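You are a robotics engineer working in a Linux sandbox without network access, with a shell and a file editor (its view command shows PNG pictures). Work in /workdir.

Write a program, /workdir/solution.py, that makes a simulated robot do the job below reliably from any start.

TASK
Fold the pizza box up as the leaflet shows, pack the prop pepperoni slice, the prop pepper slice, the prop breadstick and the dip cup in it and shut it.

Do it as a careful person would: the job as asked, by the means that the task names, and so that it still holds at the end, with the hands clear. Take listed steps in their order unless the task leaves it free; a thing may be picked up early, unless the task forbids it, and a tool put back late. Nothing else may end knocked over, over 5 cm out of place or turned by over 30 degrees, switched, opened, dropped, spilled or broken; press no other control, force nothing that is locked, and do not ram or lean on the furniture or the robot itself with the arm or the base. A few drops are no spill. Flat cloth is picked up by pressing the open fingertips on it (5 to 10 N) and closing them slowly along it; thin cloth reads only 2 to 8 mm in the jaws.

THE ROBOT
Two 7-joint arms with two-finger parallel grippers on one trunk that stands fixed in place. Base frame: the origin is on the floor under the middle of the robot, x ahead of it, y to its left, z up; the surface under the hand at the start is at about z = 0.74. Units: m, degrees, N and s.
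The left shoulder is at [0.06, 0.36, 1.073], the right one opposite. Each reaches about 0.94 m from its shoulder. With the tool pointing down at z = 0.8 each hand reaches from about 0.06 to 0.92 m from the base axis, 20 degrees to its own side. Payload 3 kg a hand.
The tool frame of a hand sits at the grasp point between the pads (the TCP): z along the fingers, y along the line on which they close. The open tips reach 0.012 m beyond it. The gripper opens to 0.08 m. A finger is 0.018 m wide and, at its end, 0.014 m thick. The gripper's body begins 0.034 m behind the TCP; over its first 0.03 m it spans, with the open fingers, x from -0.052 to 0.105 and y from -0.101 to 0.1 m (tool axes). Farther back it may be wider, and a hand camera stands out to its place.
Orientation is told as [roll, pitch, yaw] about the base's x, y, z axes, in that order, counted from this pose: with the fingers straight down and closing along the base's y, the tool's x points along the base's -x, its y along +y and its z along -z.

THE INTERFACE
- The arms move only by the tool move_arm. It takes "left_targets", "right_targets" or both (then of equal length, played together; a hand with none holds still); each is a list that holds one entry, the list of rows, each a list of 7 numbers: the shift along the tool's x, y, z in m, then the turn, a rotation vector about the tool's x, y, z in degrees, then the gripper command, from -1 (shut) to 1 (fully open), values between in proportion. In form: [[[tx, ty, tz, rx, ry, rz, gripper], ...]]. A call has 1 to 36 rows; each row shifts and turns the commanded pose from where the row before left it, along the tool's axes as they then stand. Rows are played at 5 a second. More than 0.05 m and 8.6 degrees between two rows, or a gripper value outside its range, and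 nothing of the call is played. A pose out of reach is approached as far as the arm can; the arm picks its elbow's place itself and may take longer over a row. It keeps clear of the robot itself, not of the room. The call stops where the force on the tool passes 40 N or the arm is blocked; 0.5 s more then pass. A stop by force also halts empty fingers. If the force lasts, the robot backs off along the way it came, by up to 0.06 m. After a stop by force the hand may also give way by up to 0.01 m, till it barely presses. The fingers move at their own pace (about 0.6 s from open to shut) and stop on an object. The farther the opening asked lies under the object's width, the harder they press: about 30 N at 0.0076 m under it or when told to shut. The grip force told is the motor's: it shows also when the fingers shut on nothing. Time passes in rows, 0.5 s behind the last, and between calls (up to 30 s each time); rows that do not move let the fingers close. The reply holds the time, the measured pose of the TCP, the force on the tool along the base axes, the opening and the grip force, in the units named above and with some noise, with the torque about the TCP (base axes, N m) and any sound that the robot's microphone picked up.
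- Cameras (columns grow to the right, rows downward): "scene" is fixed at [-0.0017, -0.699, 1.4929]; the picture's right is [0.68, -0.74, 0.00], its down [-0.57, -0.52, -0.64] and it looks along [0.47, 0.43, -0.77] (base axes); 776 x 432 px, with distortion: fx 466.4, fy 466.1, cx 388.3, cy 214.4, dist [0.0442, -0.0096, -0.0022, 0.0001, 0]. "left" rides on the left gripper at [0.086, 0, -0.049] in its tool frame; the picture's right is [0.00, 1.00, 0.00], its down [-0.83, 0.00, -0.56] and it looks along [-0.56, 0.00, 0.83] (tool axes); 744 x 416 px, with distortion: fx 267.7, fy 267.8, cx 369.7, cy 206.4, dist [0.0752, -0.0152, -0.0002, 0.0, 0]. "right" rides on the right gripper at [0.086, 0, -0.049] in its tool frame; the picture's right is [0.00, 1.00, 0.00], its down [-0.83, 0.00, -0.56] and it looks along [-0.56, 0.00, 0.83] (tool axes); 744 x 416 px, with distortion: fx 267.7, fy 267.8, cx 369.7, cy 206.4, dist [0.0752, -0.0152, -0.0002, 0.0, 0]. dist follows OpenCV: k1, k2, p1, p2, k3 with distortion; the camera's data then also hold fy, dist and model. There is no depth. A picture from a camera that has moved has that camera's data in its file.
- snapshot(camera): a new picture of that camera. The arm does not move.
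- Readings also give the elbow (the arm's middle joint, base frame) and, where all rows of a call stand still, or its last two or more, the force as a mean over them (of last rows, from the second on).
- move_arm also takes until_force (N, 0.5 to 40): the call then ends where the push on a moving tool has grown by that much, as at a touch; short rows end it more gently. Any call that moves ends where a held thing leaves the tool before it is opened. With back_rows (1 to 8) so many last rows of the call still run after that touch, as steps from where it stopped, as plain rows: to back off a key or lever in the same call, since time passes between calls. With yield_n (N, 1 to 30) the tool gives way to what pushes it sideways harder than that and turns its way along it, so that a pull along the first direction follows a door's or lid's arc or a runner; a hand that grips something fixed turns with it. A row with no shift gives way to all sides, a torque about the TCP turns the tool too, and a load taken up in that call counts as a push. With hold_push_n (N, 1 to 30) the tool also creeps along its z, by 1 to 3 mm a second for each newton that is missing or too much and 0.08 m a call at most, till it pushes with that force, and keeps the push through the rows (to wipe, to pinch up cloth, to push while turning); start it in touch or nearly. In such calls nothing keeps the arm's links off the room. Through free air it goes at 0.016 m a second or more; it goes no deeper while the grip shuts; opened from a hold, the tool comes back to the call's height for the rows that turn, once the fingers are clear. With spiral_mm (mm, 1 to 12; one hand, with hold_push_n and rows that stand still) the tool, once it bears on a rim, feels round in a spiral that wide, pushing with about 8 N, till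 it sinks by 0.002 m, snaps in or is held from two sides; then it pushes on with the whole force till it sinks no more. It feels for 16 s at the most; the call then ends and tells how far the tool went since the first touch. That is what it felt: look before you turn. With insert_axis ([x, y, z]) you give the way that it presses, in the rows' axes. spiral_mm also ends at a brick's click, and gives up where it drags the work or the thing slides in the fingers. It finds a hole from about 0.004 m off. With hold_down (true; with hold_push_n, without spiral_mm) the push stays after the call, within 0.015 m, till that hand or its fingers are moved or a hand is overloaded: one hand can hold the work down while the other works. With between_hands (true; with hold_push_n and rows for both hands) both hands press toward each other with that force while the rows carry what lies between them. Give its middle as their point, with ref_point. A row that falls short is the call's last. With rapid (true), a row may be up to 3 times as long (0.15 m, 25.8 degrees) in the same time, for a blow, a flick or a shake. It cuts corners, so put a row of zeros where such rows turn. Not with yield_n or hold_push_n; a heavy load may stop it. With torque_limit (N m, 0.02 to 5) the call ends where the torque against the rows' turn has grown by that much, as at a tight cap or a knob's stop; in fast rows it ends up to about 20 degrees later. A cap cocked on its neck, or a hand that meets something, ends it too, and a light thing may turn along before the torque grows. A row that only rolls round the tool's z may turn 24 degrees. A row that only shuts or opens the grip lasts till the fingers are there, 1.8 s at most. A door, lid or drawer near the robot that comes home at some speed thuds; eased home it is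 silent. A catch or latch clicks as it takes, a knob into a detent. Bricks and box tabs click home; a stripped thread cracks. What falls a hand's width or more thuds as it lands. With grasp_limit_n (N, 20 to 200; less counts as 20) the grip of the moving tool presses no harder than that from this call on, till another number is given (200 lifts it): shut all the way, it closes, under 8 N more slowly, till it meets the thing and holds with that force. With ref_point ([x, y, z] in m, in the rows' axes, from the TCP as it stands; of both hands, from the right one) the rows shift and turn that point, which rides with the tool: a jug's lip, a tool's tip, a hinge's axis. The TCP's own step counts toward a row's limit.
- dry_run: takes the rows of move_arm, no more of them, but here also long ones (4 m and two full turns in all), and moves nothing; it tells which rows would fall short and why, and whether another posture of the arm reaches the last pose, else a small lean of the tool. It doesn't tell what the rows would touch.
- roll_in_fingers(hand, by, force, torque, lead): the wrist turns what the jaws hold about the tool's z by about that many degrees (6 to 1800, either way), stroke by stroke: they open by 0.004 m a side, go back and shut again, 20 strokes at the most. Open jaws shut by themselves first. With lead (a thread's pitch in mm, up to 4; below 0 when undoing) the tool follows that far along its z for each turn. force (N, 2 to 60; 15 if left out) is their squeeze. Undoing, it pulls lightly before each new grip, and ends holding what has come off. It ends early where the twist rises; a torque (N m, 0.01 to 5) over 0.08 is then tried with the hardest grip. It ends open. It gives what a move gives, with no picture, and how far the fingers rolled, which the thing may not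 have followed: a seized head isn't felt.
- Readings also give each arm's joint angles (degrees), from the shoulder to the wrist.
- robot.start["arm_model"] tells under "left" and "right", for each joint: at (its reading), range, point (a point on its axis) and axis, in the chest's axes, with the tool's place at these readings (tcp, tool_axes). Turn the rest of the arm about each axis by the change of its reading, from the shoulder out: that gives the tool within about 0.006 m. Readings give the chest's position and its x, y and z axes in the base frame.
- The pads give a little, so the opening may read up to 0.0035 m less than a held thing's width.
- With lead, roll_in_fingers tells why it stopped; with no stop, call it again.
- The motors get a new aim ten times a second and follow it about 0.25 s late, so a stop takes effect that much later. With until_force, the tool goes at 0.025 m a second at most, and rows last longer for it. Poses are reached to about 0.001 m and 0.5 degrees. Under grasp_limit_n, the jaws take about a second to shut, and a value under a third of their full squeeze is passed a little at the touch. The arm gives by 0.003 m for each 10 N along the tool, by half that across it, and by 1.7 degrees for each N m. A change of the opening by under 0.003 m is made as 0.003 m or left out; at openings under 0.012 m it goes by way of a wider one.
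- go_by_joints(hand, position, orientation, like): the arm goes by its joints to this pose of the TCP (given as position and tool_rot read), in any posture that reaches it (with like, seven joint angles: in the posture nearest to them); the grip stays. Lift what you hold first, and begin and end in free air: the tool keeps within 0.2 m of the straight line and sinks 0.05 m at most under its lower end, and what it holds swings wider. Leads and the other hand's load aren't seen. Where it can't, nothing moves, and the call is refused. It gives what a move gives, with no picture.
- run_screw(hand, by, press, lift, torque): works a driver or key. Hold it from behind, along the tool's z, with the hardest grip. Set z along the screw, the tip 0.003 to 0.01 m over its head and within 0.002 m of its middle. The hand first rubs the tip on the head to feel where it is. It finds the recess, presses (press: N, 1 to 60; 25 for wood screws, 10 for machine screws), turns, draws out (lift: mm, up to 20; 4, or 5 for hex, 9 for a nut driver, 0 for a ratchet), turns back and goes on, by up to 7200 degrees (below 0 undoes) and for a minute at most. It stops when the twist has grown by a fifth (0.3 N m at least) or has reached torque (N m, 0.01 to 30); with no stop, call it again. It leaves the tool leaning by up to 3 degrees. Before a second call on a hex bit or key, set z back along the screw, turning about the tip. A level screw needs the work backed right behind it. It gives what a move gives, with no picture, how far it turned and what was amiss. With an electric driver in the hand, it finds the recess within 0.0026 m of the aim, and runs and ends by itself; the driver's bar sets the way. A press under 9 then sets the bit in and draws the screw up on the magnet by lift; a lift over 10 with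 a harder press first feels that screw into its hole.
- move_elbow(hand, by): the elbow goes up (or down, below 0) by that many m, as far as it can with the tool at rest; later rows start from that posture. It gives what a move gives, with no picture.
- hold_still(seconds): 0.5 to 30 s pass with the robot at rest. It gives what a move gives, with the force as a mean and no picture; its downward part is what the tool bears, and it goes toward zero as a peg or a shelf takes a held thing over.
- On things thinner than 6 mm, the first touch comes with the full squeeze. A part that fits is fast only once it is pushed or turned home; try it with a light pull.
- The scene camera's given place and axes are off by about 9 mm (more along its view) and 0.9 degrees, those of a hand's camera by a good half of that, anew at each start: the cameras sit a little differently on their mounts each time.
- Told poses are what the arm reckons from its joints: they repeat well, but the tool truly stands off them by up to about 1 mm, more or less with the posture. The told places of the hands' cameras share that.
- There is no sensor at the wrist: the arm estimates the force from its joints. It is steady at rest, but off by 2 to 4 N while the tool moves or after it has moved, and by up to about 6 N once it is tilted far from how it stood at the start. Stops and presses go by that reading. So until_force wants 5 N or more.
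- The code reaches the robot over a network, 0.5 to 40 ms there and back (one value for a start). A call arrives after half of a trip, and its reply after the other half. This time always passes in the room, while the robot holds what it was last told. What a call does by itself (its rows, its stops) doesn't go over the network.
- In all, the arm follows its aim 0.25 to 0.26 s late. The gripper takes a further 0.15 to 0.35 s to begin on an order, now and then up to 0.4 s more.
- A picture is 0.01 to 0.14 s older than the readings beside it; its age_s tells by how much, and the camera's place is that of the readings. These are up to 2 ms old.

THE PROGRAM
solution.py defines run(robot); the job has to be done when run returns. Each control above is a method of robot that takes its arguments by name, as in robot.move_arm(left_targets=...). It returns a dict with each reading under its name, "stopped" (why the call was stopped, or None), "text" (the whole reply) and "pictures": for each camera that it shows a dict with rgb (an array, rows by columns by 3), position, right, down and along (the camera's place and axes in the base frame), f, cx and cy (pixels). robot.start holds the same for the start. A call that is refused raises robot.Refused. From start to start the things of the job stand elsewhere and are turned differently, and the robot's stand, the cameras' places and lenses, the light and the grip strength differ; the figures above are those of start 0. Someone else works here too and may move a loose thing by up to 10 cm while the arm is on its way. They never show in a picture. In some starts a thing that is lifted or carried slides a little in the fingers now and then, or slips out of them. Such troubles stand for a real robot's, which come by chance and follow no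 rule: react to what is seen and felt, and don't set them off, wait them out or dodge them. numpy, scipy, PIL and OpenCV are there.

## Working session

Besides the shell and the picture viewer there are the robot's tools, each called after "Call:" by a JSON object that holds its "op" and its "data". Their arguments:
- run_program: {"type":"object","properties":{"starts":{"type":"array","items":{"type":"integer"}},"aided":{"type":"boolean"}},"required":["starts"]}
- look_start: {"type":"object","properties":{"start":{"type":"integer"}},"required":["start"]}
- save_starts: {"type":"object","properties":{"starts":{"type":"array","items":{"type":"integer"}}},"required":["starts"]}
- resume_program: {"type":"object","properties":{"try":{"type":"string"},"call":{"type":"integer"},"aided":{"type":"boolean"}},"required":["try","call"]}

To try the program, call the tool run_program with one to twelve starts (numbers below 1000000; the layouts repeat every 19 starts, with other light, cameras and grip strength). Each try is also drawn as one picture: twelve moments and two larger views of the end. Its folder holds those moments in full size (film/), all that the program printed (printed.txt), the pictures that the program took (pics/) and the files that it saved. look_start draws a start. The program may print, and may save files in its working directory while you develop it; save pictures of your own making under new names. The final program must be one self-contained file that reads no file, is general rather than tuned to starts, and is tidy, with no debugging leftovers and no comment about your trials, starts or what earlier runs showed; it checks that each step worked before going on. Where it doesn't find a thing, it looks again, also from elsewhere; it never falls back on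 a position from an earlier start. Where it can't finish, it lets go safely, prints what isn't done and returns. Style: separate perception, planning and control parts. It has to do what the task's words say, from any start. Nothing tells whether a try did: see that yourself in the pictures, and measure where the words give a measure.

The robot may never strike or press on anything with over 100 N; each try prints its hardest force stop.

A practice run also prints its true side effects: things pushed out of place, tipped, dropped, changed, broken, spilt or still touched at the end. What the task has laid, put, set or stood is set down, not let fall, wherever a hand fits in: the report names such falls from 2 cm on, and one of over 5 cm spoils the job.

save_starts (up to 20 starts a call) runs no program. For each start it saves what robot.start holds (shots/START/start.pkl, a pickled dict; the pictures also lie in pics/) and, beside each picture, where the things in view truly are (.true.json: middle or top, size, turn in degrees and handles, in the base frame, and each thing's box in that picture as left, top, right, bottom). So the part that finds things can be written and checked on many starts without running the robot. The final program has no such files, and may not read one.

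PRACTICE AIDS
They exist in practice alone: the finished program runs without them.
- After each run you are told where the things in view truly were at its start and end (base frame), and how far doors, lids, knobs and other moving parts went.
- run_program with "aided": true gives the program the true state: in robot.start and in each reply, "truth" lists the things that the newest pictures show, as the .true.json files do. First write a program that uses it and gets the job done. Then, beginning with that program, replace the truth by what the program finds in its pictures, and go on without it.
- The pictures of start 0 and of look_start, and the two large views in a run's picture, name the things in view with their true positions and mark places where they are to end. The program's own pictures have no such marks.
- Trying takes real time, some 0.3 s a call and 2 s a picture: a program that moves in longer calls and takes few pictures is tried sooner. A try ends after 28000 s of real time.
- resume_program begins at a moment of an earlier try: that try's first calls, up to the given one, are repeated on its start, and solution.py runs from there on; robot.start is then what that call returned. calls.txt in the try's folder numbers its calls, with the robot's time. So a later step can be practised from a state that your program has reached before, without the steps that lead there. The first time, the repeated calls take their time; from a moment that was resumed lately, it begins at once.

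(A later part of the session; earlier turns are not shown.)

View /workdir/v/m0.png

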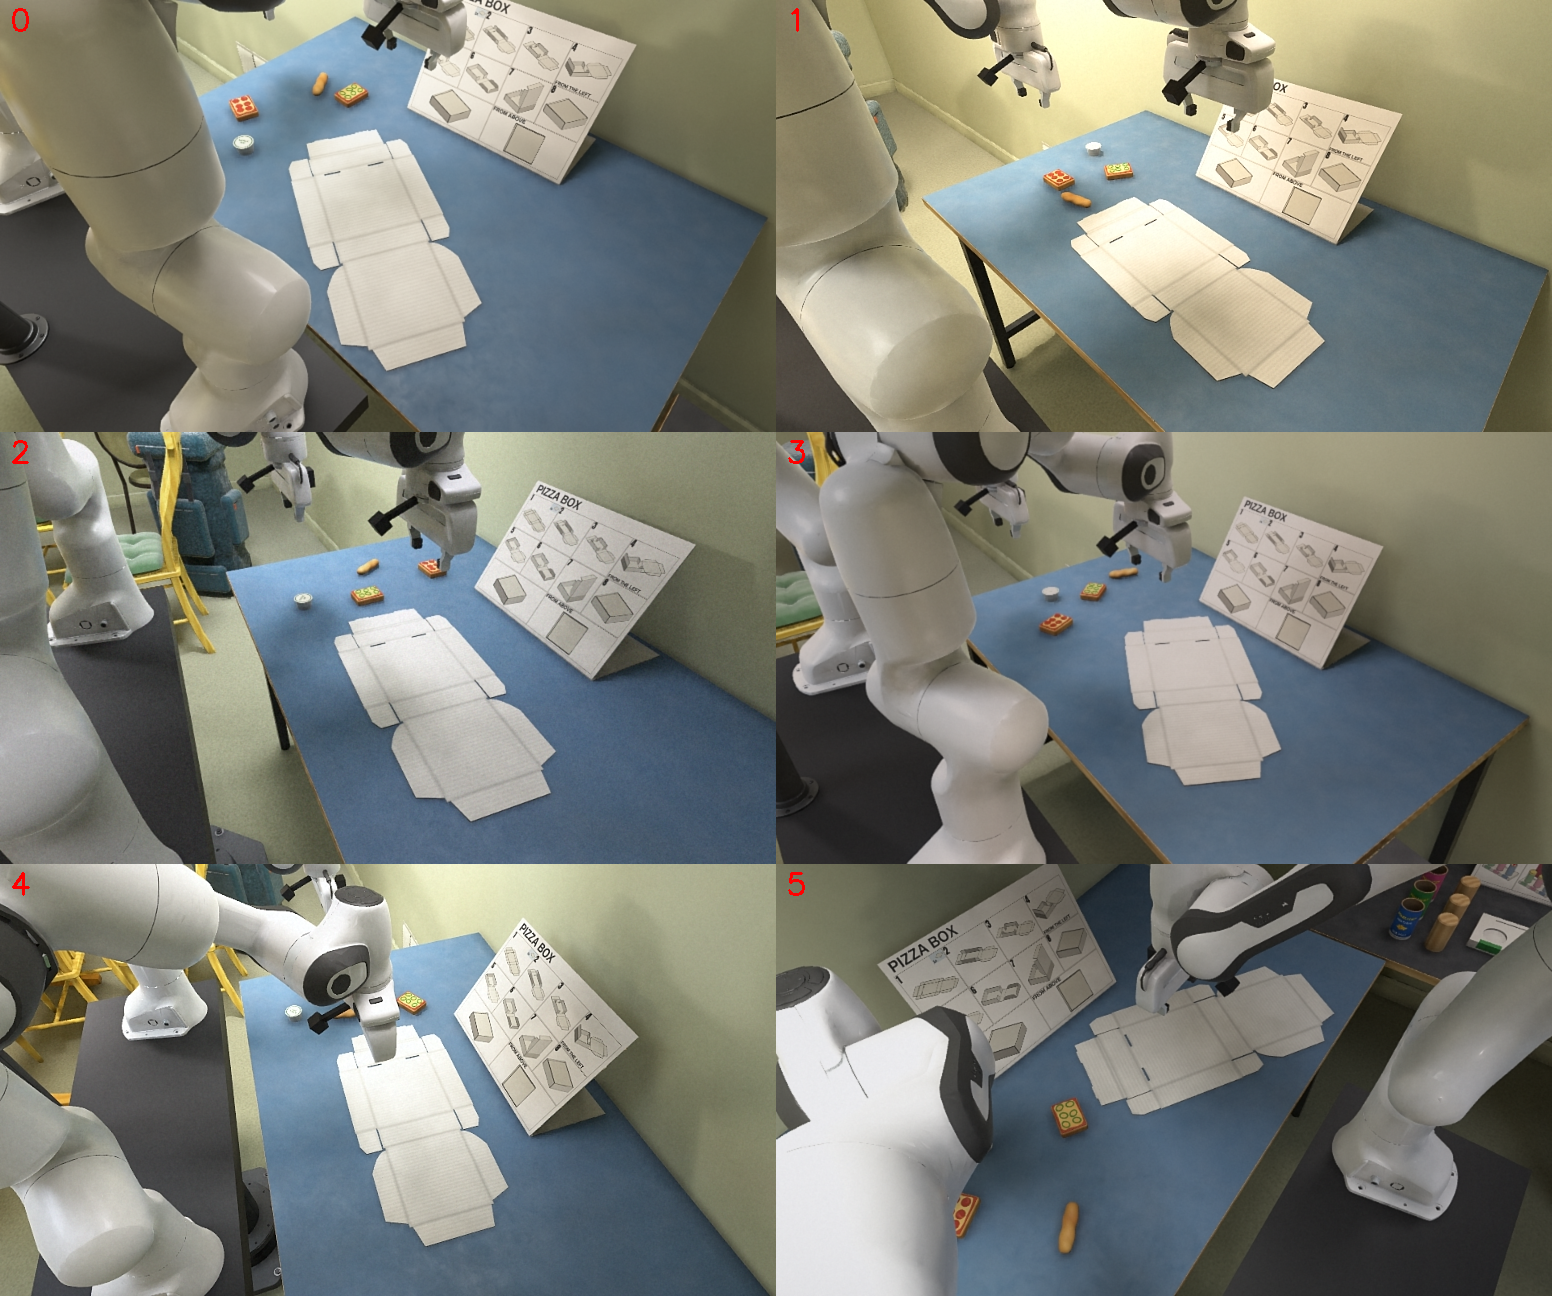

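View /workdir/v/m1.png

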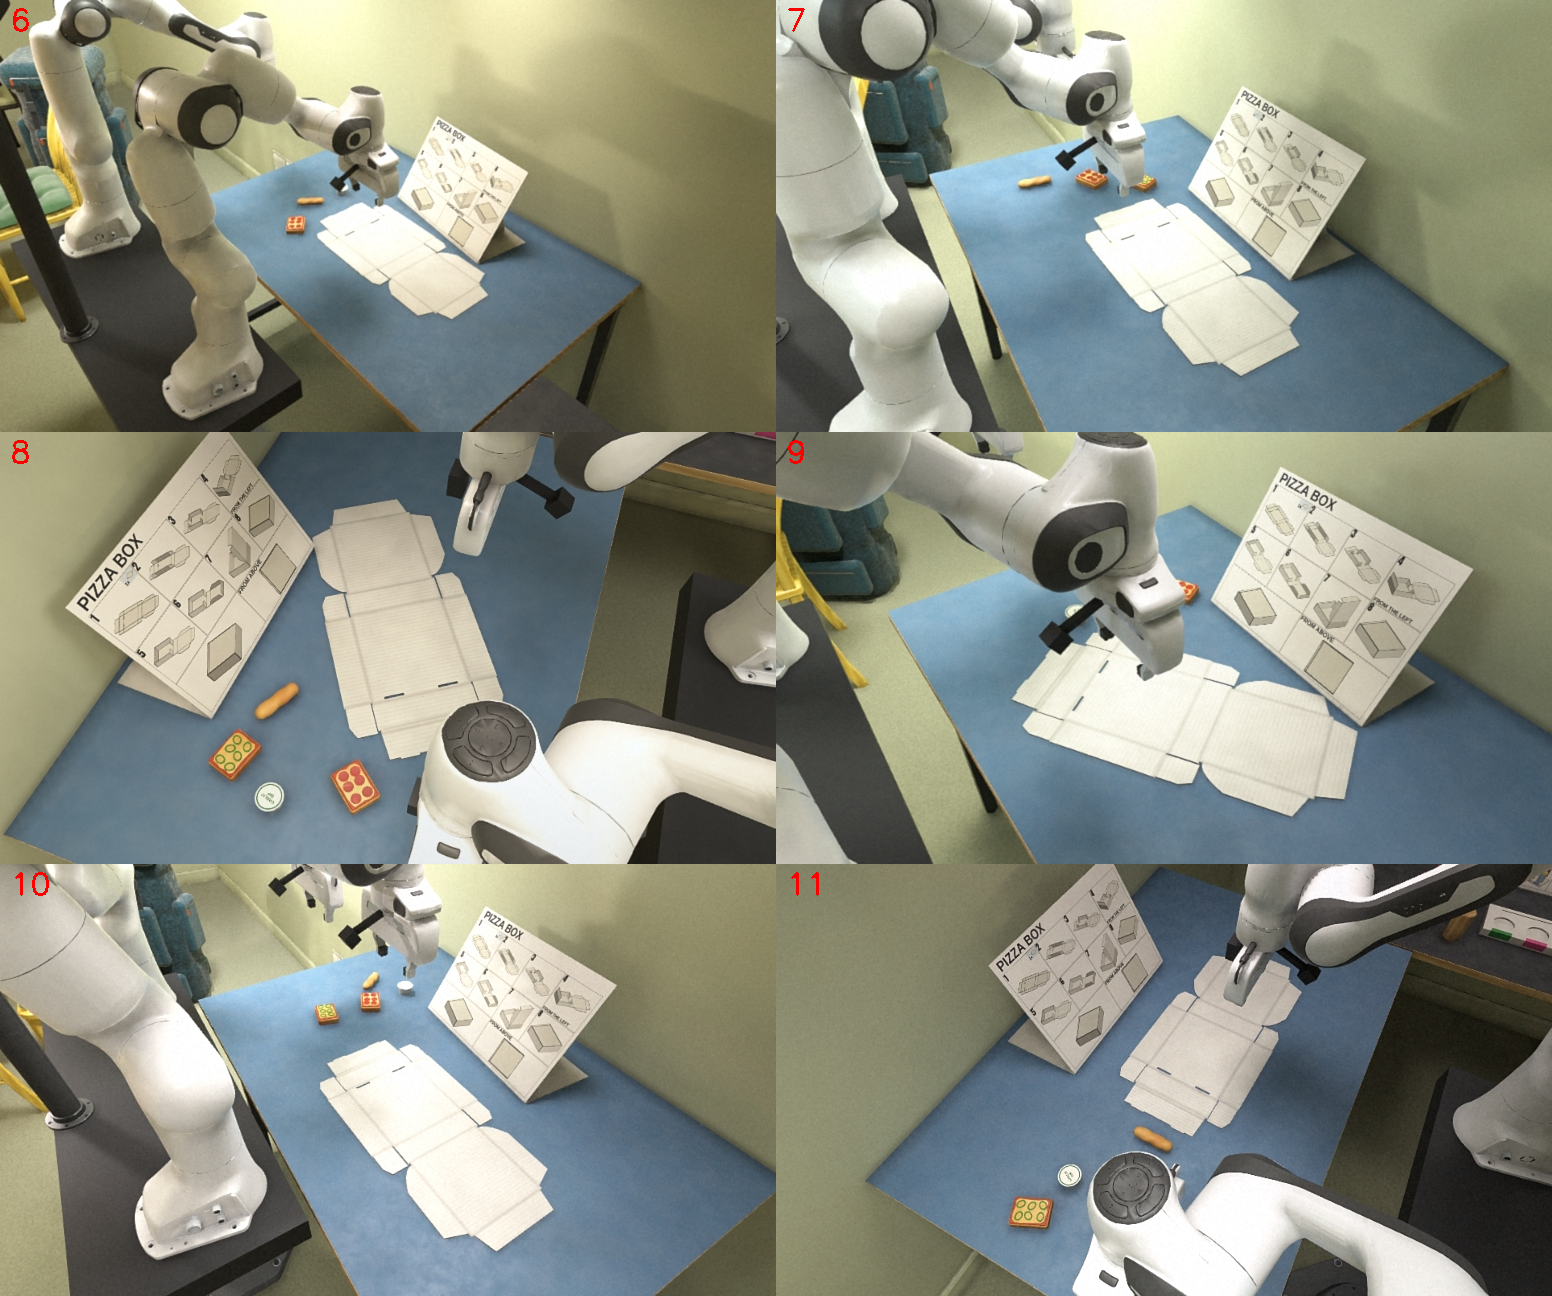

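View /workdir/v/m2.png

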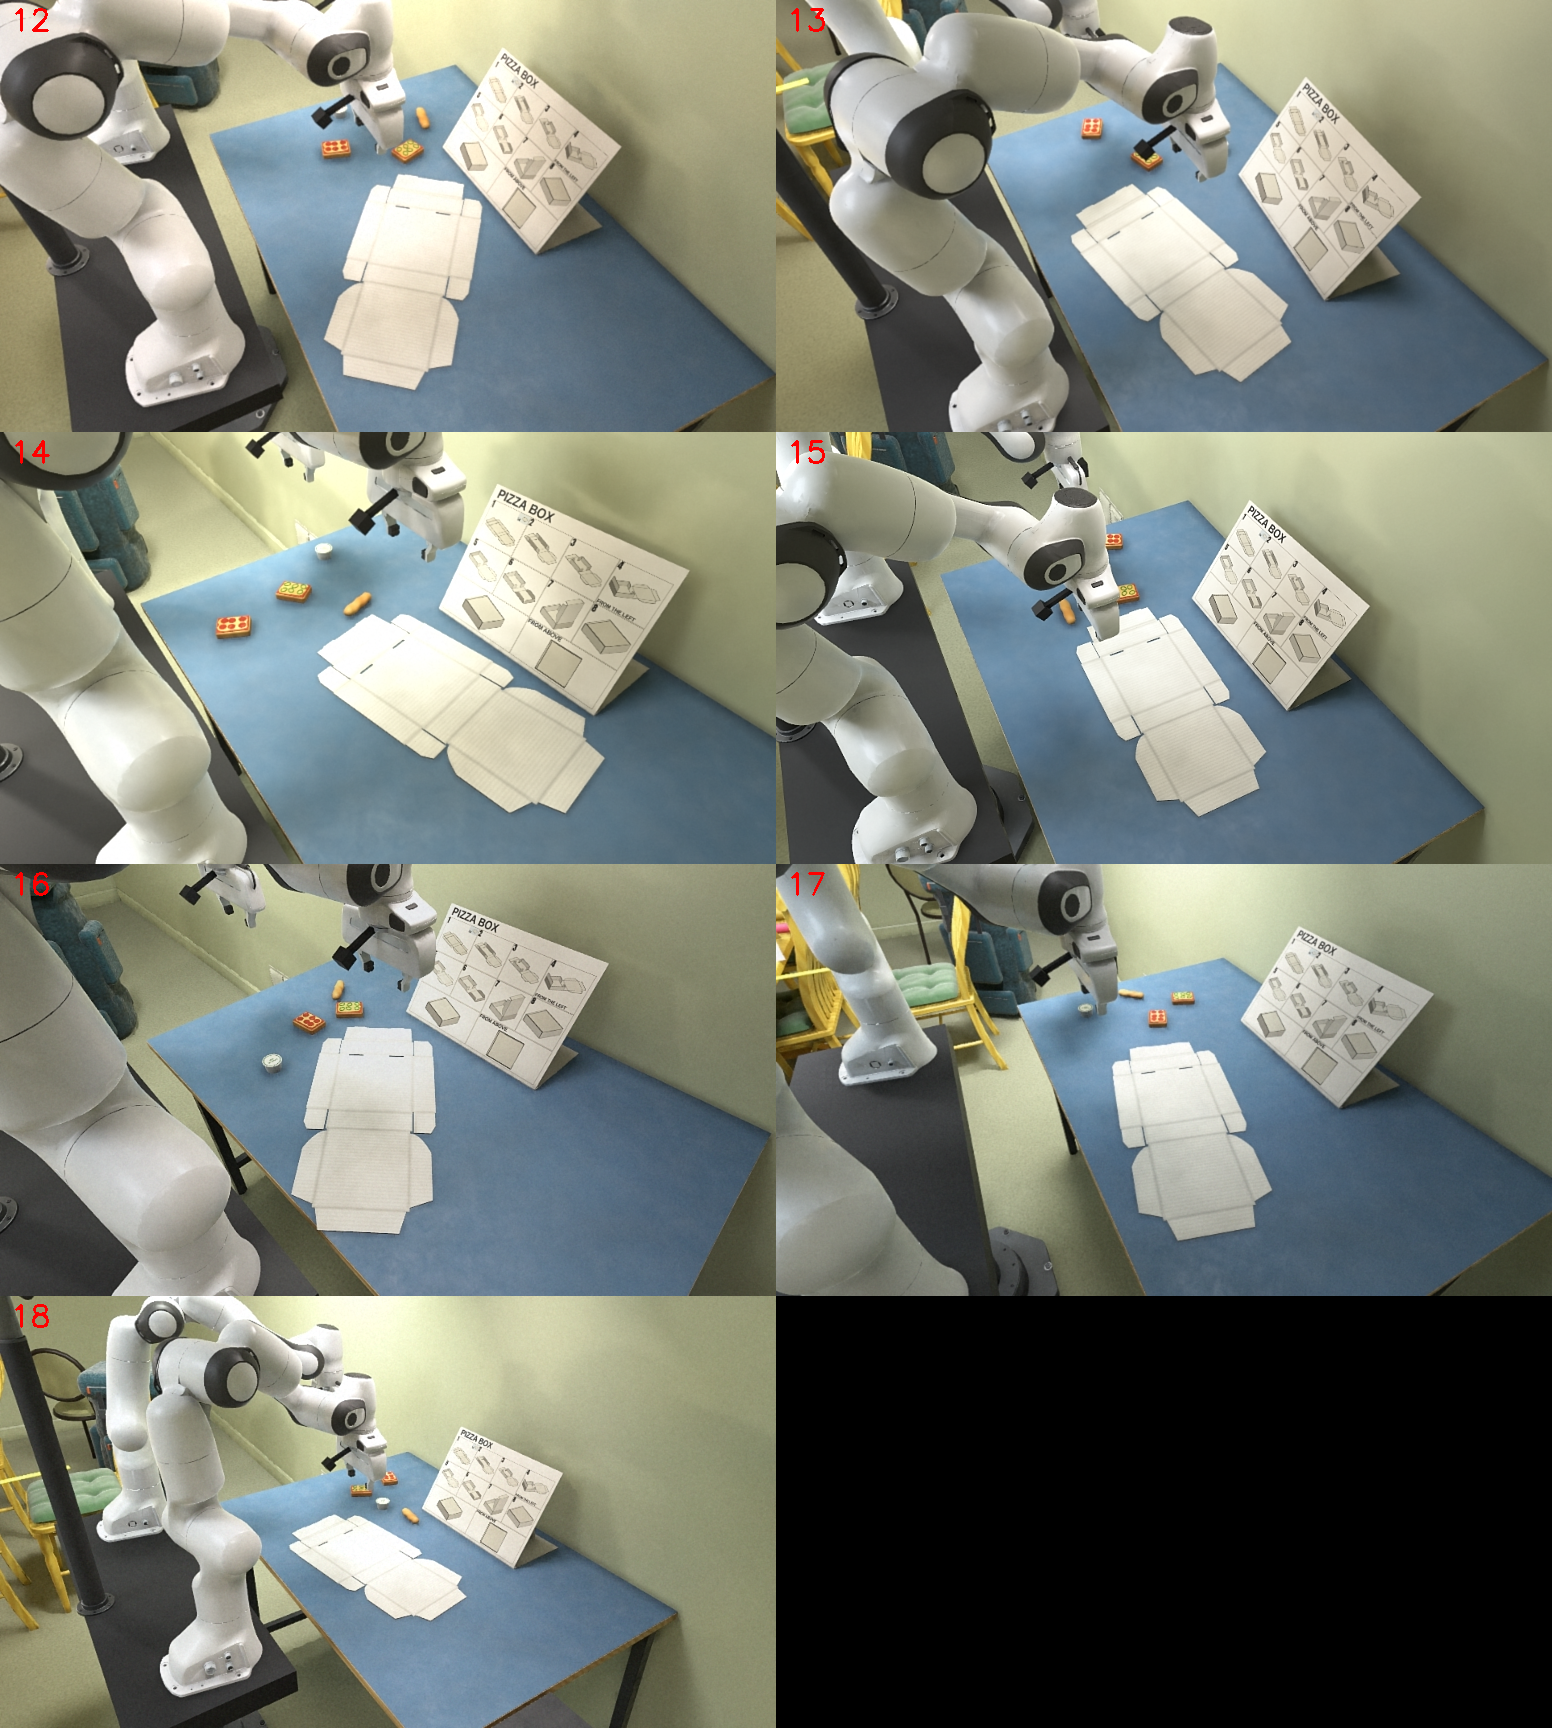

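```bash
mkdir -p /workdir/dev && cd /workdir && cat > dev/base.py <<'EOF'
import numpy as np, cv2, pickle, json
from scipy.spatial.transform import Rotation as Rot
np.set_printoptions(precision=4, suppress=True, linewidth=200)
R0 = np.diag([-1., 1., -1.])
def rpy2R(a): return Rot.from_euler('xyz', a, degrees=True).as_matrix() @ R0
def R2rpy(R): return Rot.from_matrix(R @ R0.T).as_euler('xyz', degrees=True)
def unit(v): v=np.asarray(v,float); return v/np.linalg.norm(v)
def rot(axis, deg): return Rot.from_rotvec(unit(axis)*np.radians(deg)).as_matrix()
class Arms:
    def __init__(s, robot):
        s.r=robot; s.last=robot.start; s.grip={}
        s.cmd={}
        for h in ('left','right'):
            s.cmd[h]=s.pose(h); s.grip[h]=min(1,s.last[h+'_gripper_width']/0.04-1)
    def pose(s,h): return np.array(s.last[h+'_position']), rpy2R(s.last[h+'_tool_rot'])
    def rows(s,h,wps,step=0.04,turn=8.):
        p,R=s.cmd[h]; g=s.grip[h]; out=[]
        for wp in wps:
            q,Q=wp[0],wp[1]; g=wp[2] if len(wp)>2 and wp[2] is not None else g
            q=p if q is None else np.asarray(q,float); Q=R if Q is None else Q
            rv=Rot.from_matrix(R.T@Q).as_rotvec()
            n=max(1,int(np.ceil(max(np.linalg.norm(q-p)/step,np.degrees(np.linalg.norm(rv))/turn)-1e-9)))
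            d=(q-p)/n; dR=Rot.from_rotvec(rv/n).as_matrix()
            for i in range(n):
                out.append([*(R.T@d),*np.degrees(rv/n),g]); R=R@dR
            p,R=q,Q
        return [[float(x) for x in r] for r in out],(p,R),g
    def move(s,h,wps,step=0.04,turn=8.,**kw):
        rows,end,g=s.rows(h,wps,step,turn)
        for i in range(0,len(rows),36):
            s.last=s.r.move_arm(**{h+'_targets':[rows[i:i+36]]},**kw)
            if s.last['stopped']: break
        s.grip[h]=g
        s.cmd[h]=s.pose(h) if s.last['stopped'] else end
        return s.last
    def snap(s,c):
        return s.r.snapshot(camera=c)
def lookR(cam_pos, target, up):
    """tool pose that puts the hand camera at cam_pos looking at target with picture-up near up"""
    a=unit(np.asarray(target,float)-cam_pos); d=-(np.asarray(up,float)); d=unit(d-a*(d@a)); r=np.cross(d,a)
    C=np.c_[r,d,a]
    T=np.c_[[0,1,0],unit([-0.8265,0,-0.563]),unit([-0.563,0,0.8265])]
    R=C@T.T
    return np.asarray(cam_pos)-R@np.array([0.086,0,-0.049]),R
EOF
cat > dev/e1.py <<'EOF'
def run(robot):
    A=Arms(robot)
    print(robot.start['truth'])
    th={t['name']:t for t in robot.start['truth']} if isinstance(robot.start['truth'],list) else None
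    # leaflet
    c=np.array([0.853,-0.268,0.873])
    for dy,dz in [(0,0),(0.11,0.05),(-0.11,0.05),(0.11,-0.03),(-0.11,-0.03)]:
        dist=0.30 if dy==0 else 0.19
        n=unit([-0.87,-0.06,0.5])
        tgt=c+np.array([-0.03+dz*0.5,dy,dz*0.87])
        p,R=lookR(tgt+n*dist,tgt,[0,0,-1])
        print(p,R2rpy(R))
        o=A.move('right',[(p,R)])
        print(o['text']); print(o.keys(), o['pictures'].keys())
        o=A.snap('right')
    print(o['text']); print(o.keys(), o['pictures'].keys())
EOF
cat dev/base.py dev/e1.py > solution.py
```

```text
(no output)
```

Call:
{"op": "run_program", "data": {"starts": [0], "aided": true}}

```text
start 0: the program ran to its end; ended at 9 s after 10 calls; force stops 0; side effects: none; picture: runs/002_start0/film.png
truly, at the start (base frame, m): pizza box middle [0.456, -0.199, 0.741], turned 151.0 degrees; prop pepperoni slice middle [0.454, 0.226, 0.751], turned 161.0 degrees; pizza box inside top [0.455, -0.2, 0.743], turned 151.0 degrees; prop pepper slice middle [0.678, 0.07, 0.751], turned 87.0 degrees; prop breadstick middle [0.653, 0.163, 0.751], turned 122.0 degrees; dip cup middle [0.371, 0.108, 0.753], turned -60.0 degrees; pizza box left front ear middle [0.618, -0.15, 0.741], turned to -0.0 degrees (shut 90.0, open 0.0); pizza box left side middle [0.558, -0.256, 0.741], turned to 0.0 degrees (shut 90.0, open 0.0); pizza box front wall middle [0.516, -0.092, 0.741], turned to -0.0 degrees (shut 90.0, open 0.0); pizza box wall top middle [0.53, -0.067, 0.741], turned to -0.0 degrees (shut 90.0, open 0.0); pizza box inner wall middle [0.544, -0.043, 0.741], turned to 0.0 degrees (shut 90.0, open 0.0); leaflet middle [0.853, -0.268, 0.873], turned -86.0 degrees; pizza box left back ear middle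 [0.498, -0.362, 0.741], turned to 0.0 degrees (shut 90.0, open 0.0); pizza box back wall middle [0.395, -0.305, 0.741], turned to -0.0 degrees (shut 90.0, open 0.0); pizza box right front ear middle [0.414, -0.035, 0.741], turned to -0.0 degrees (shut 90.0, open 0.0); pizza box right side middle [0.353, -0.141, 0.741], turned to 0.0 degrees (shut 90.0, open 0.0)
truly, at the end (base frame, m): pizza box middle [0.456, -0.199, 0.741], turned 151.0 degrees; prop pepperoni slice middle [0.454, 0.226, 0.751], turned 161.0 degrees; pizza box inside top [0.455, -0.2, 0.743], turned 151.0 degrees; prop pepper slice middle [0.678, 0.07, 0.751], turned 87.0 degrees; prop breadstick middle [0.653, 0.163, 0.751], turned 122.0 degrees; leaflet middle [0.853, -0.268, 0.873], turned -86.0 degrees; pizza box left side middle [0.558, -0.256, 0.741], turned to 0.0 degrees (shut 90.0, open 0.0); pizza box left back ear middle [0.498, -0.362, 0.741], turned to 0.0 degrees (shut 90.0, open 0.0); pizza box left front ear middle [0.618, -0.15, 0.741], turned to -0.0 degrees (shut 90.0, open 0.0); pizza box inner wall middle [0.544, -0.043, 0.741], turned to 0.0 degrees (shut 90.0, open 0.0); pizza box right front ear middle [0.414, -0.035, 0.741], turned to -0.0 degrees (shut 90.0, open 0.0); pizza box wall top middle [0.53, -0.067, 0.741], turned to -0.0 degrees (shut 90.0, open 0.0); pizza box left lid wing middle [0.429, -0.463, 0.741], turned to 0.0 degrees (shut 90.0, open 0.0); pizza box front wall middle [0.516, -0.092, 0.741], turned to -0.0 degrees (shut 90.0, open 0.0); pizza box back wall middle [0.395, -0.305, 0.741], turned to -0.0 degrees (shut 90.0, open 0.0); pizza box lid middle [0.338, -0.407, 0.741], turned to 0.0 degrees (shut 90.0, open 0.0)
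truly, parts that move: pizza box left front ear turns from 90 (shut) to 0 (open) degrees: -0 at the start, -0 to -0 on the way, -0 at the end; pizza box left side turns from 90 (shut) to 0 (open) degrees: 0 at the start, 0 to 0 on the way, 0 at the end; pizza box front wall turns from 90 (shut) to 0 (open) degrees: -0 at the start, -0 to -0 on the way, -0 at the end; pizza box wall top turns from 90 (shut) to 0 (open) degrees: -0 at the start, -0 to -0 on the way, -0 at the end; pizza box inner wall turns from 90 (shut) to 0 (open) degrees: 0 at the start, 0 to 0 on the way, 0 at the end; pizza box left back ear turns from 90 (shut) to 0 (open) degrees: 0 at the start, 0 to 0 on the way, 0 at the end; pizza box back wall turns from 90 (shut) to 0 (open) degrees: -0 at the start, -0 to -0 on the way, -0 at the end; pizza box right front ear turns from 90 (shut) to 0 (open) degrees: -0 at the start, -0 to -0 on the way, -0 at the end
0.0, 0.0, 0.0]
left_force: [1.1, -0.3, 1.1]
left_torque: [-0.01, -0.11, -0.06]
left_gripper_width: 0.08
left_finger_force: 0.1
left_joint angles: [10.2, 0.3, 5.7, 133.2, -0.1, 46.5, 15.9]
left_elbow: [0.1408, 0.337, 1.3888]
right_position: [0.7421, -0.1637, 0.9341]
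right_tool_rot: [-0.3, -25.9, 3.9]
right_force: [-0.7, -1.7, -0.7]
right_torque: [0.06, -0.1, 0.0]
right_gripper_width: 0.08
right_finger_force: 0.0
right_joint angles: [19.7, 28.3, -4.1, 109.1, -12.5, 17.7, 23.8]
right_elbow: [0.2709, -0.2911, 1.312]
right joints allow a turn about the tool's z of: [140.0, -260.0]
chest position: [-0.0, -0.0003, 1.073]
chest axes: [[1.0, 0.0, -0.0001], [0.0, 1.0, 0.0001], [0.0001, -0.0001, 1.0]]
dict_keys(['stopped', 'text', 'clock', 'left_position', 'left_tool_rot', 'left_force', 'left_torque', 'left_gripper_width', 'left_finger_force', 'left_joint angles', 'left_elbow', 'right_position', 'right_tool_rot', 'right_force', 'right_torque', 'right_gripper_width', 'right_finger_force', 'right_joint angles', 'right_elbow', "right joints allow a turn about the tool's z of", 'chest position', 'chest axes', 'truth', 'pictures']) dict_keys([])
[ 0.7421 -0.3825  0.9349] [  0.     -25.91     3.9452]
clock: 8.6
left_position: [0.5481, 0.2211, 0.977]
left_tool_rot: [0.0, 0.0, 0.0]
left_force: [0.9, -0.3, 1.3]
left_torque: [-0.1, -0.08, -0.08]
left_gripper_width: 0.08
left_finger_force: 0.0
left_joint angles: [10.2, 0.3, 5.7, 133.2, -0.1, 46.5, 15.9]
left_elbow: [0.1408, 0.337, 1.3888]
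right_position: [0.7413, -0.3823, 0.9347]
right_tool_rot: [0.0, -26.0, 4.1]
right_force: [-1.5, -1.7, 0.3]
right_torque: [0.13, -0.08, 0.07]
right_gripper_width: 0.08
right_finger_force: 0.1
right_joint angles: [-10.1, 24.5, 8.2, 116.4, -0.4, 13.6, -7.2]
right_elbow: [0.264, -0.384, 1.327]
right joints allow a turn about the tool's z of: [170.0, -240.0]
chest position: [-0.0001, 0.0, 1.073]
chest axes: [[1.0, -0.0001, 0.0], [0.0001, 1.0, -0.0002], [0.0, 0.0002, 1.0]]
dict_keys(['stopped', 'text', 'clock', 'left_position', 'left_tool_rot', 'left_force', 'left_torque', 'left_gripper_width', 'left_finger_force', 'left_joint angles', 'left_elbow', 'right_position', 'right_tool_rot', 'right_force', 'right_torque', 'right_gripper_width', 'right_finger_force', 'right_joint angles', 'right_elbow', "right joints allow a turn about the tool's z of", 'chest position', 'chest axes', 'truth', 'pictures']) dict_keys([])
taken
dict_keys(['stopped', 'text', 'taken', 'truth', 'pictures']) dict_keys(['right'])
```

```bash
cd /workdir; ls runs/002_start0 runs/002_start0/*; cat runs/002_start0/calls.txt; head -c 1500 runs/002_start0/printed.txt; python3 -c "
import cv2,glob,numpy as np
fs=sorted(glob.glob('runs/002_start0/pics/*right.png'))
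print(fs)
ims=[cv2.rotate(cv2.imread(f),cv2.ROTATE_180) for f in fs[-5:]]
cv2.imwrite('v/l0.png',cv2.resize(ims[0],None,fx=2,fy=2,interpolation=cv2.INTER_CUBIC))
cv2.imwrite('v/l1.png',cv2.resize(np.vstack([np.hstack([ims[1][:,100:650],ims[2][:,100:650]]),np.hstack([ims[3][:,100:650],ims[4][:,100:650]])]),None,fx=1.6,fy=1.6,interpolation=cv2.INTER_CUBIC))
"
```

```text
runs/002_start0/calls.txt
runs/002_start0/film.png
runs/002_start0/printed.txt
runs/002_start0/solution.py

runs/002_start0:
calls.txt
film
film.png
pics
printed.txt
solution.py

runs/002_start0/film:
00_0s.png
01_0s.png
02_0s.png
03_5s.png
04_5s.png
05_5s.png
06_5s.png
07_5s.png
08_5s.png
09_9s.png
10_9s.png
11_9s.png

runs/002_start0/pics:
000_left.json
000_left.png
000_right.json
000_right.png
000_scene.json
000_scene.png
002_right.json
002_right.png
004_right.json
004_right.png
007_right.json
007_right.png
009_right.json
009_right.png
011_right.json
011_right.png
1 1.6 s move_arm
2 1.6 s snapshot
3 3.1 s move_arm
4 3.1 s snapshot
5 5.0 s move_arm
6 5.1 s snapshot
7 6.8 s move_arm
8 6.8 s snapshot
9 8.6 s move_arm
10 8.6 s snapshot
[{'name': 'pizza box', 'centre': [0.456, -0.199, 0.741], 'size': [0.183, 0.193, 0.003], 'yaw': 151.0, 'tilt': 0, 'foot_top_z': [0.74, 0.743]}, {'name': 'prop pepperoni slice', 'centre': [0.454, 0.226, 0.751], 'size': [0.055, 0.074, 0.022], 'yaw': 161.0, 'tilt': 0, 'foot_top_z': [0.74, 0.762]}, {'name': 'pizza box inside', 'top': [0.455, -0.2, 0.743], 'size': [0.156, 0.156], 'yaw': 151.0}, {'name': 'prop pepper slice', 'centre': [0.678, 0.07, 0.751], 'size': [0.055, 0.074, 0.022], 'yaw': 87.0, 'tilt': 0, 'foot_top_z': [0.74, 0.762]}, {'name': 'prop breadstick', 'centre': [0.653, 0.163, 0.751], 'size': [0.026, 0.09, 0.022], 'yaw': 122.0, 'tilt': 0, 'foot_top_z': [0.74, 0.761]},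 {'name': 'dip cup', 'centre': [0.371, 0.108, 0.753], 'size': [0.046, 0.046, 0.026], 'yaw': -60.0, 'tilt': 0, 'foot_top_z': [0.74, 0.766]}, {'name': 'pizza box left front ear', 'centre': [0.618, -0.15, 0.741], 'handles': [[0.62, -0.125, 0.741]], 'moves': 'turns', 'axis': [0.87, -0.49, 0.0], 'pivot': [0.604, -0.176, 0.741], 'now': -0.0, 'shut_open': [90.0, 0.0]}, {'name': 'pizza box left side', 'centre': [0.558, -0.256, 0.741], 'moves': 'turns', 'axis': [-0.49, -0.87, 0.0], 'pivot': [0.535, -0.244, 0.741], 'now': 0.0, 'shut_open': [90.0, 0.0]}, {'name': 'pizza box front wall', 'centre': [0.516, -0.092, 0.741], 'moves': 'turns', 'axis': [0.87, -0.49, 0.0], 'pivot': [0.503, -0.115, 0.741], 'now': -0.0, 'shut_open': [90.0, 0.0]}, {'name': 'pizza box wall top', 'centre': [0.53, -0.067, 0.741], 'moves': 'turns'['runs/002_start0/pics/000_right.png', 'runs/002_start0/pics/002_right.png', 'runs/002_start0/pics/004_right.png', 'runs/002_start0/pics/007_right.png', 'runs/002_start0/pics/009_right.png', 'runs/002_start0/pics/011_right.png']
```

View /workdir/v/l1.png

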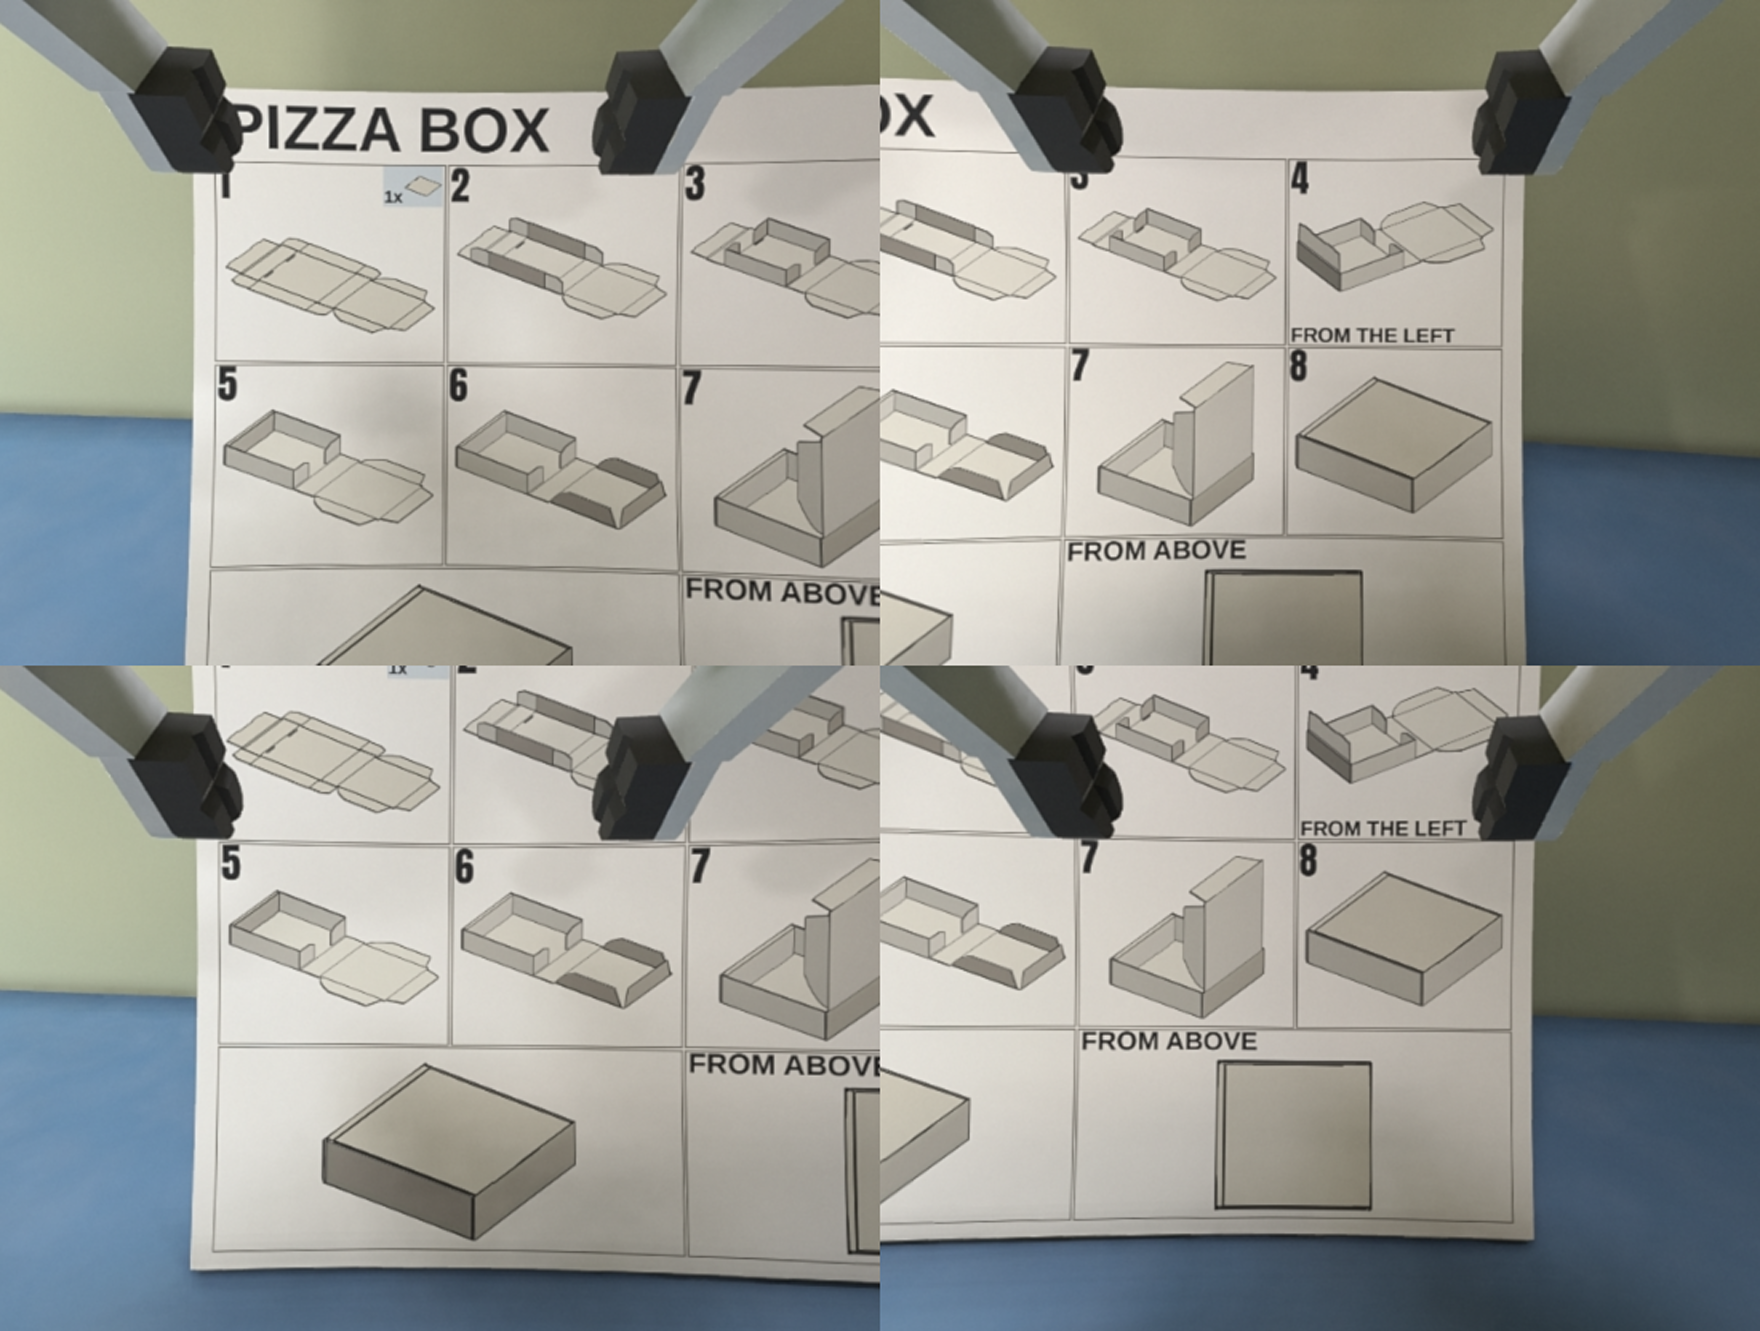

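```bash
cd /workdir; cat > dev/geo.py <<'EOF'
import json,numpy as np,collections
np.set_printoptions(precision=4,suppress=True)
acc=collections.defaultdict(list)
for i in range(19):
    th={}
    for c in ['scene','left','right']:
        for t in json.load(open(f'/workdir/shots/{i}/pics/000_{c}.true.json'))['things']: th[t['name']]=t
    b=th['pizza box']; a=np.radians(b['yaw']); R=np.array([[np.cos(a),-np.sin(a),0],[np.sin(a),np.cos(a),0],[0,0,1]])
    c=np.array(b['centre']); c[2]=0.74
    for n,t in th.items():
        if n.startswith('pizza box '):
            for k in ('centre','pivot','top'):
                if k in t: acc[n,k].append(R.T@(np.array(t[k])-c))
            if 'axis' in t: acc[n,'axis'].append(R.T@np.array(t['axis']))
            if 'handles' in t: acc[n,'h'].append(R.T@(np.array(t['handles'][0])-c))
for k in sorted(acc): print(k,len(acc[k]),np.mean(acc[k],0))
EOF
python3 dev/geo.py
```

```text
('pizza box back wall', 'axis') 19 [1.0007 0.0005 0.    ]
('pizza box back wall', 'centre') 19 [-0.      0.1223  0.001 ]
('pizza box back wall', 'pivot') 19 [0.0001 0.0965 0.001 ]
('pizza box front wall', 'axis') 18 [-1.0004 -0.0008  0.    ]
('pizza box front wall', 'centre') 18 [ 0.0003 -0.1224  0.001 ]
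('pizza box front wall', 'pivot') 18 [ 0.0002 -0.0965  0.001 ]
('pizza box inner wall', 'axis') 13 [-1.0006 -0.0012  0.    ]
('pizza box inner wall', 'centre') 13 [ 0.0002 -0.1796  0.001 ]
('pizza box inner wall', 'h') 13 [ 0.0003 -0.1968  0.001 ]
('pizza box inner wall', 'pivot') 13 [ 0.0003 -0.1544  0.001 ]
('pizza box inside', 'top') 19 [-0.0001  0.0018  0.003 ]
('pizza box left back ear', 'axis') 15 [1.0007 0.001  0.    ]
('pizza box left back ear', 'centre') 15 [-0.1171  0.1217  0.001 ]
('pizza box left back ear', 'h') 15 [-0.1069  0.1437  0.001 ]
('pizza box left back ear', 'pivot') 15 [-0.1178  0.0931  0.001 ]
('pizza box left front ear', 'axis') 10 [-1.0002 -0.001   0.    ]
('pizza box left front ear', 'centre') 10 [-0.1171 -0.1225  0.001 ]
('pizza box left front ear', 'h') 10 [-0.1066 -0.1453  0.001 ]
('pizza box left front ear', 'pivot') 10 [-0.1176 -0.0933  0.001 ]
('pizza box left lid wing', 'axis') 4 [0.0012 1.0011 0.    ]
('pizza box left lid wing', 'centre') 4 [-0.1068  0.2431  0.001 ]
('pizza box left lid wing', 'h') 4 [-0.1216  0.2546  0.001 ]
('pizza box left lid wing', 'pivot') 4 [-0.0867  0.2398  0.001 ]
('pizza box left side', 'axis') 19 [-0.0005  1.0007  0.    ]
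('pizza box left side', 'centre') 19 [-0.1171 -0.0001  0.001 ]
('pizza box left side', 'pivot') 19 [-0.0915 -0.      0.001 ]
('pizza box lid', 'axis') 10 [ 1.0015 -0.0004  0.    ]
('pizza box lid', 'centre') 10 [-0.0001  0.2393  0.001 ]
('pizza box lid', 'pivot') 10 [0.     0.1475 0.001 ]
('pizza box right back ear', 'axis') 18 [1.0008 0.0009 0.    ]
('pizza box right back ear', 'centre') 18 [0.1169 0.1219 0.001 ]
('pizza box right back ear', 'h') 18 [0.1126 0.1438 0.001 ]
('pizza box right back ear', 'pivot') 18 [0.1176 0.0933 0.001 ]
('pizza box right front ear', 'axis') 18 [-1.0004 -0.0008  0.    ]
('pizza box right front ear', 'centre') 18 [ 0.1172 -0.1224  0.001 ]
('pizza box right front ear', 'h') 18 [ 0.113  -0.1451  0.001 ]
('pizza box right front ear', 'pivot') 18 [ 0.1179 -0.0929  0.001 ]
('pizza box right lid wing', 'axis') 10 [-0.0009 -1.0006  0.    ]
('pizza box right lid wing', 'centre') 10 [0.107  0.2428 0.001 ]
('pizza box right lid wing', 'h') 10 [0.1217 0.2544 0.001 ]
('pizza box right lid wing', 'pivot') 10 [0.0868 0.2394 0.001 ]
('pizza box right side', 'axis') 18 [ 0.0003 -1.0004  0.    ]
('pizza box right side', 'centre') 18 [0.1172 0.0001 0.001 ]
('pizza box right side', 'pivot') 18 [0.0916 0.0002 0.001 ]
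('pizza box wall top', 'axis') 17 [-1.001  -0.0009  0.    ]
('pizza box wall top', 'centre') 17 [ 0.0002 -0.151   0.001 ]
('pizza box wall top', 'pivot') 17 [ 0.0002 -0.1477  0.001 ]
```

```bash
cd /workdir; cat > dev/e1.py <<'EOF'
def run(robot):
    A=Arms(robot)
    th={t['name']:t for t in robot.start['truth']}
    b=th['pizza box']; c=np.array(b['centre']); c[2]=0.74
    B=rot([0,0,1],b['yaw']-180)
    A.move('left',[([0.4,0.4,1.05],None)])
    allt={}
    for (u,v,h) in [(0,0.05,0.3),(0,-0.2,0.3),(-0.06,0.13,0.15),(0.06,0.13,0.15),(-0.06,0.0,0.15),(0.06,0.0,0.15),(-0.06,-0.13,0.15),(0.06,-0.13,0.15),(-0.06,-0.31,0.15),(0.06,-0.31,0.15)]:
        tgt=c+B@np.array([u,v,0])
        p,R=lookR(tgt+B@np.array([-0.12*h,0,h]),tgt,B@np.array([-1,0,0]))
        o=A.move('right',[(p,R)])
        print(p,R2rpy(R),o['right_position'],o['right_tool_rot'],o['stopped'])
        o=A.snap('right')
        for t in o['truth']: allt[t['name']]=t
    for t in allt.values(): print(t)
EOF
cat dev/base.py dev/e1.py > solution.py
```

```text
(no output)
```

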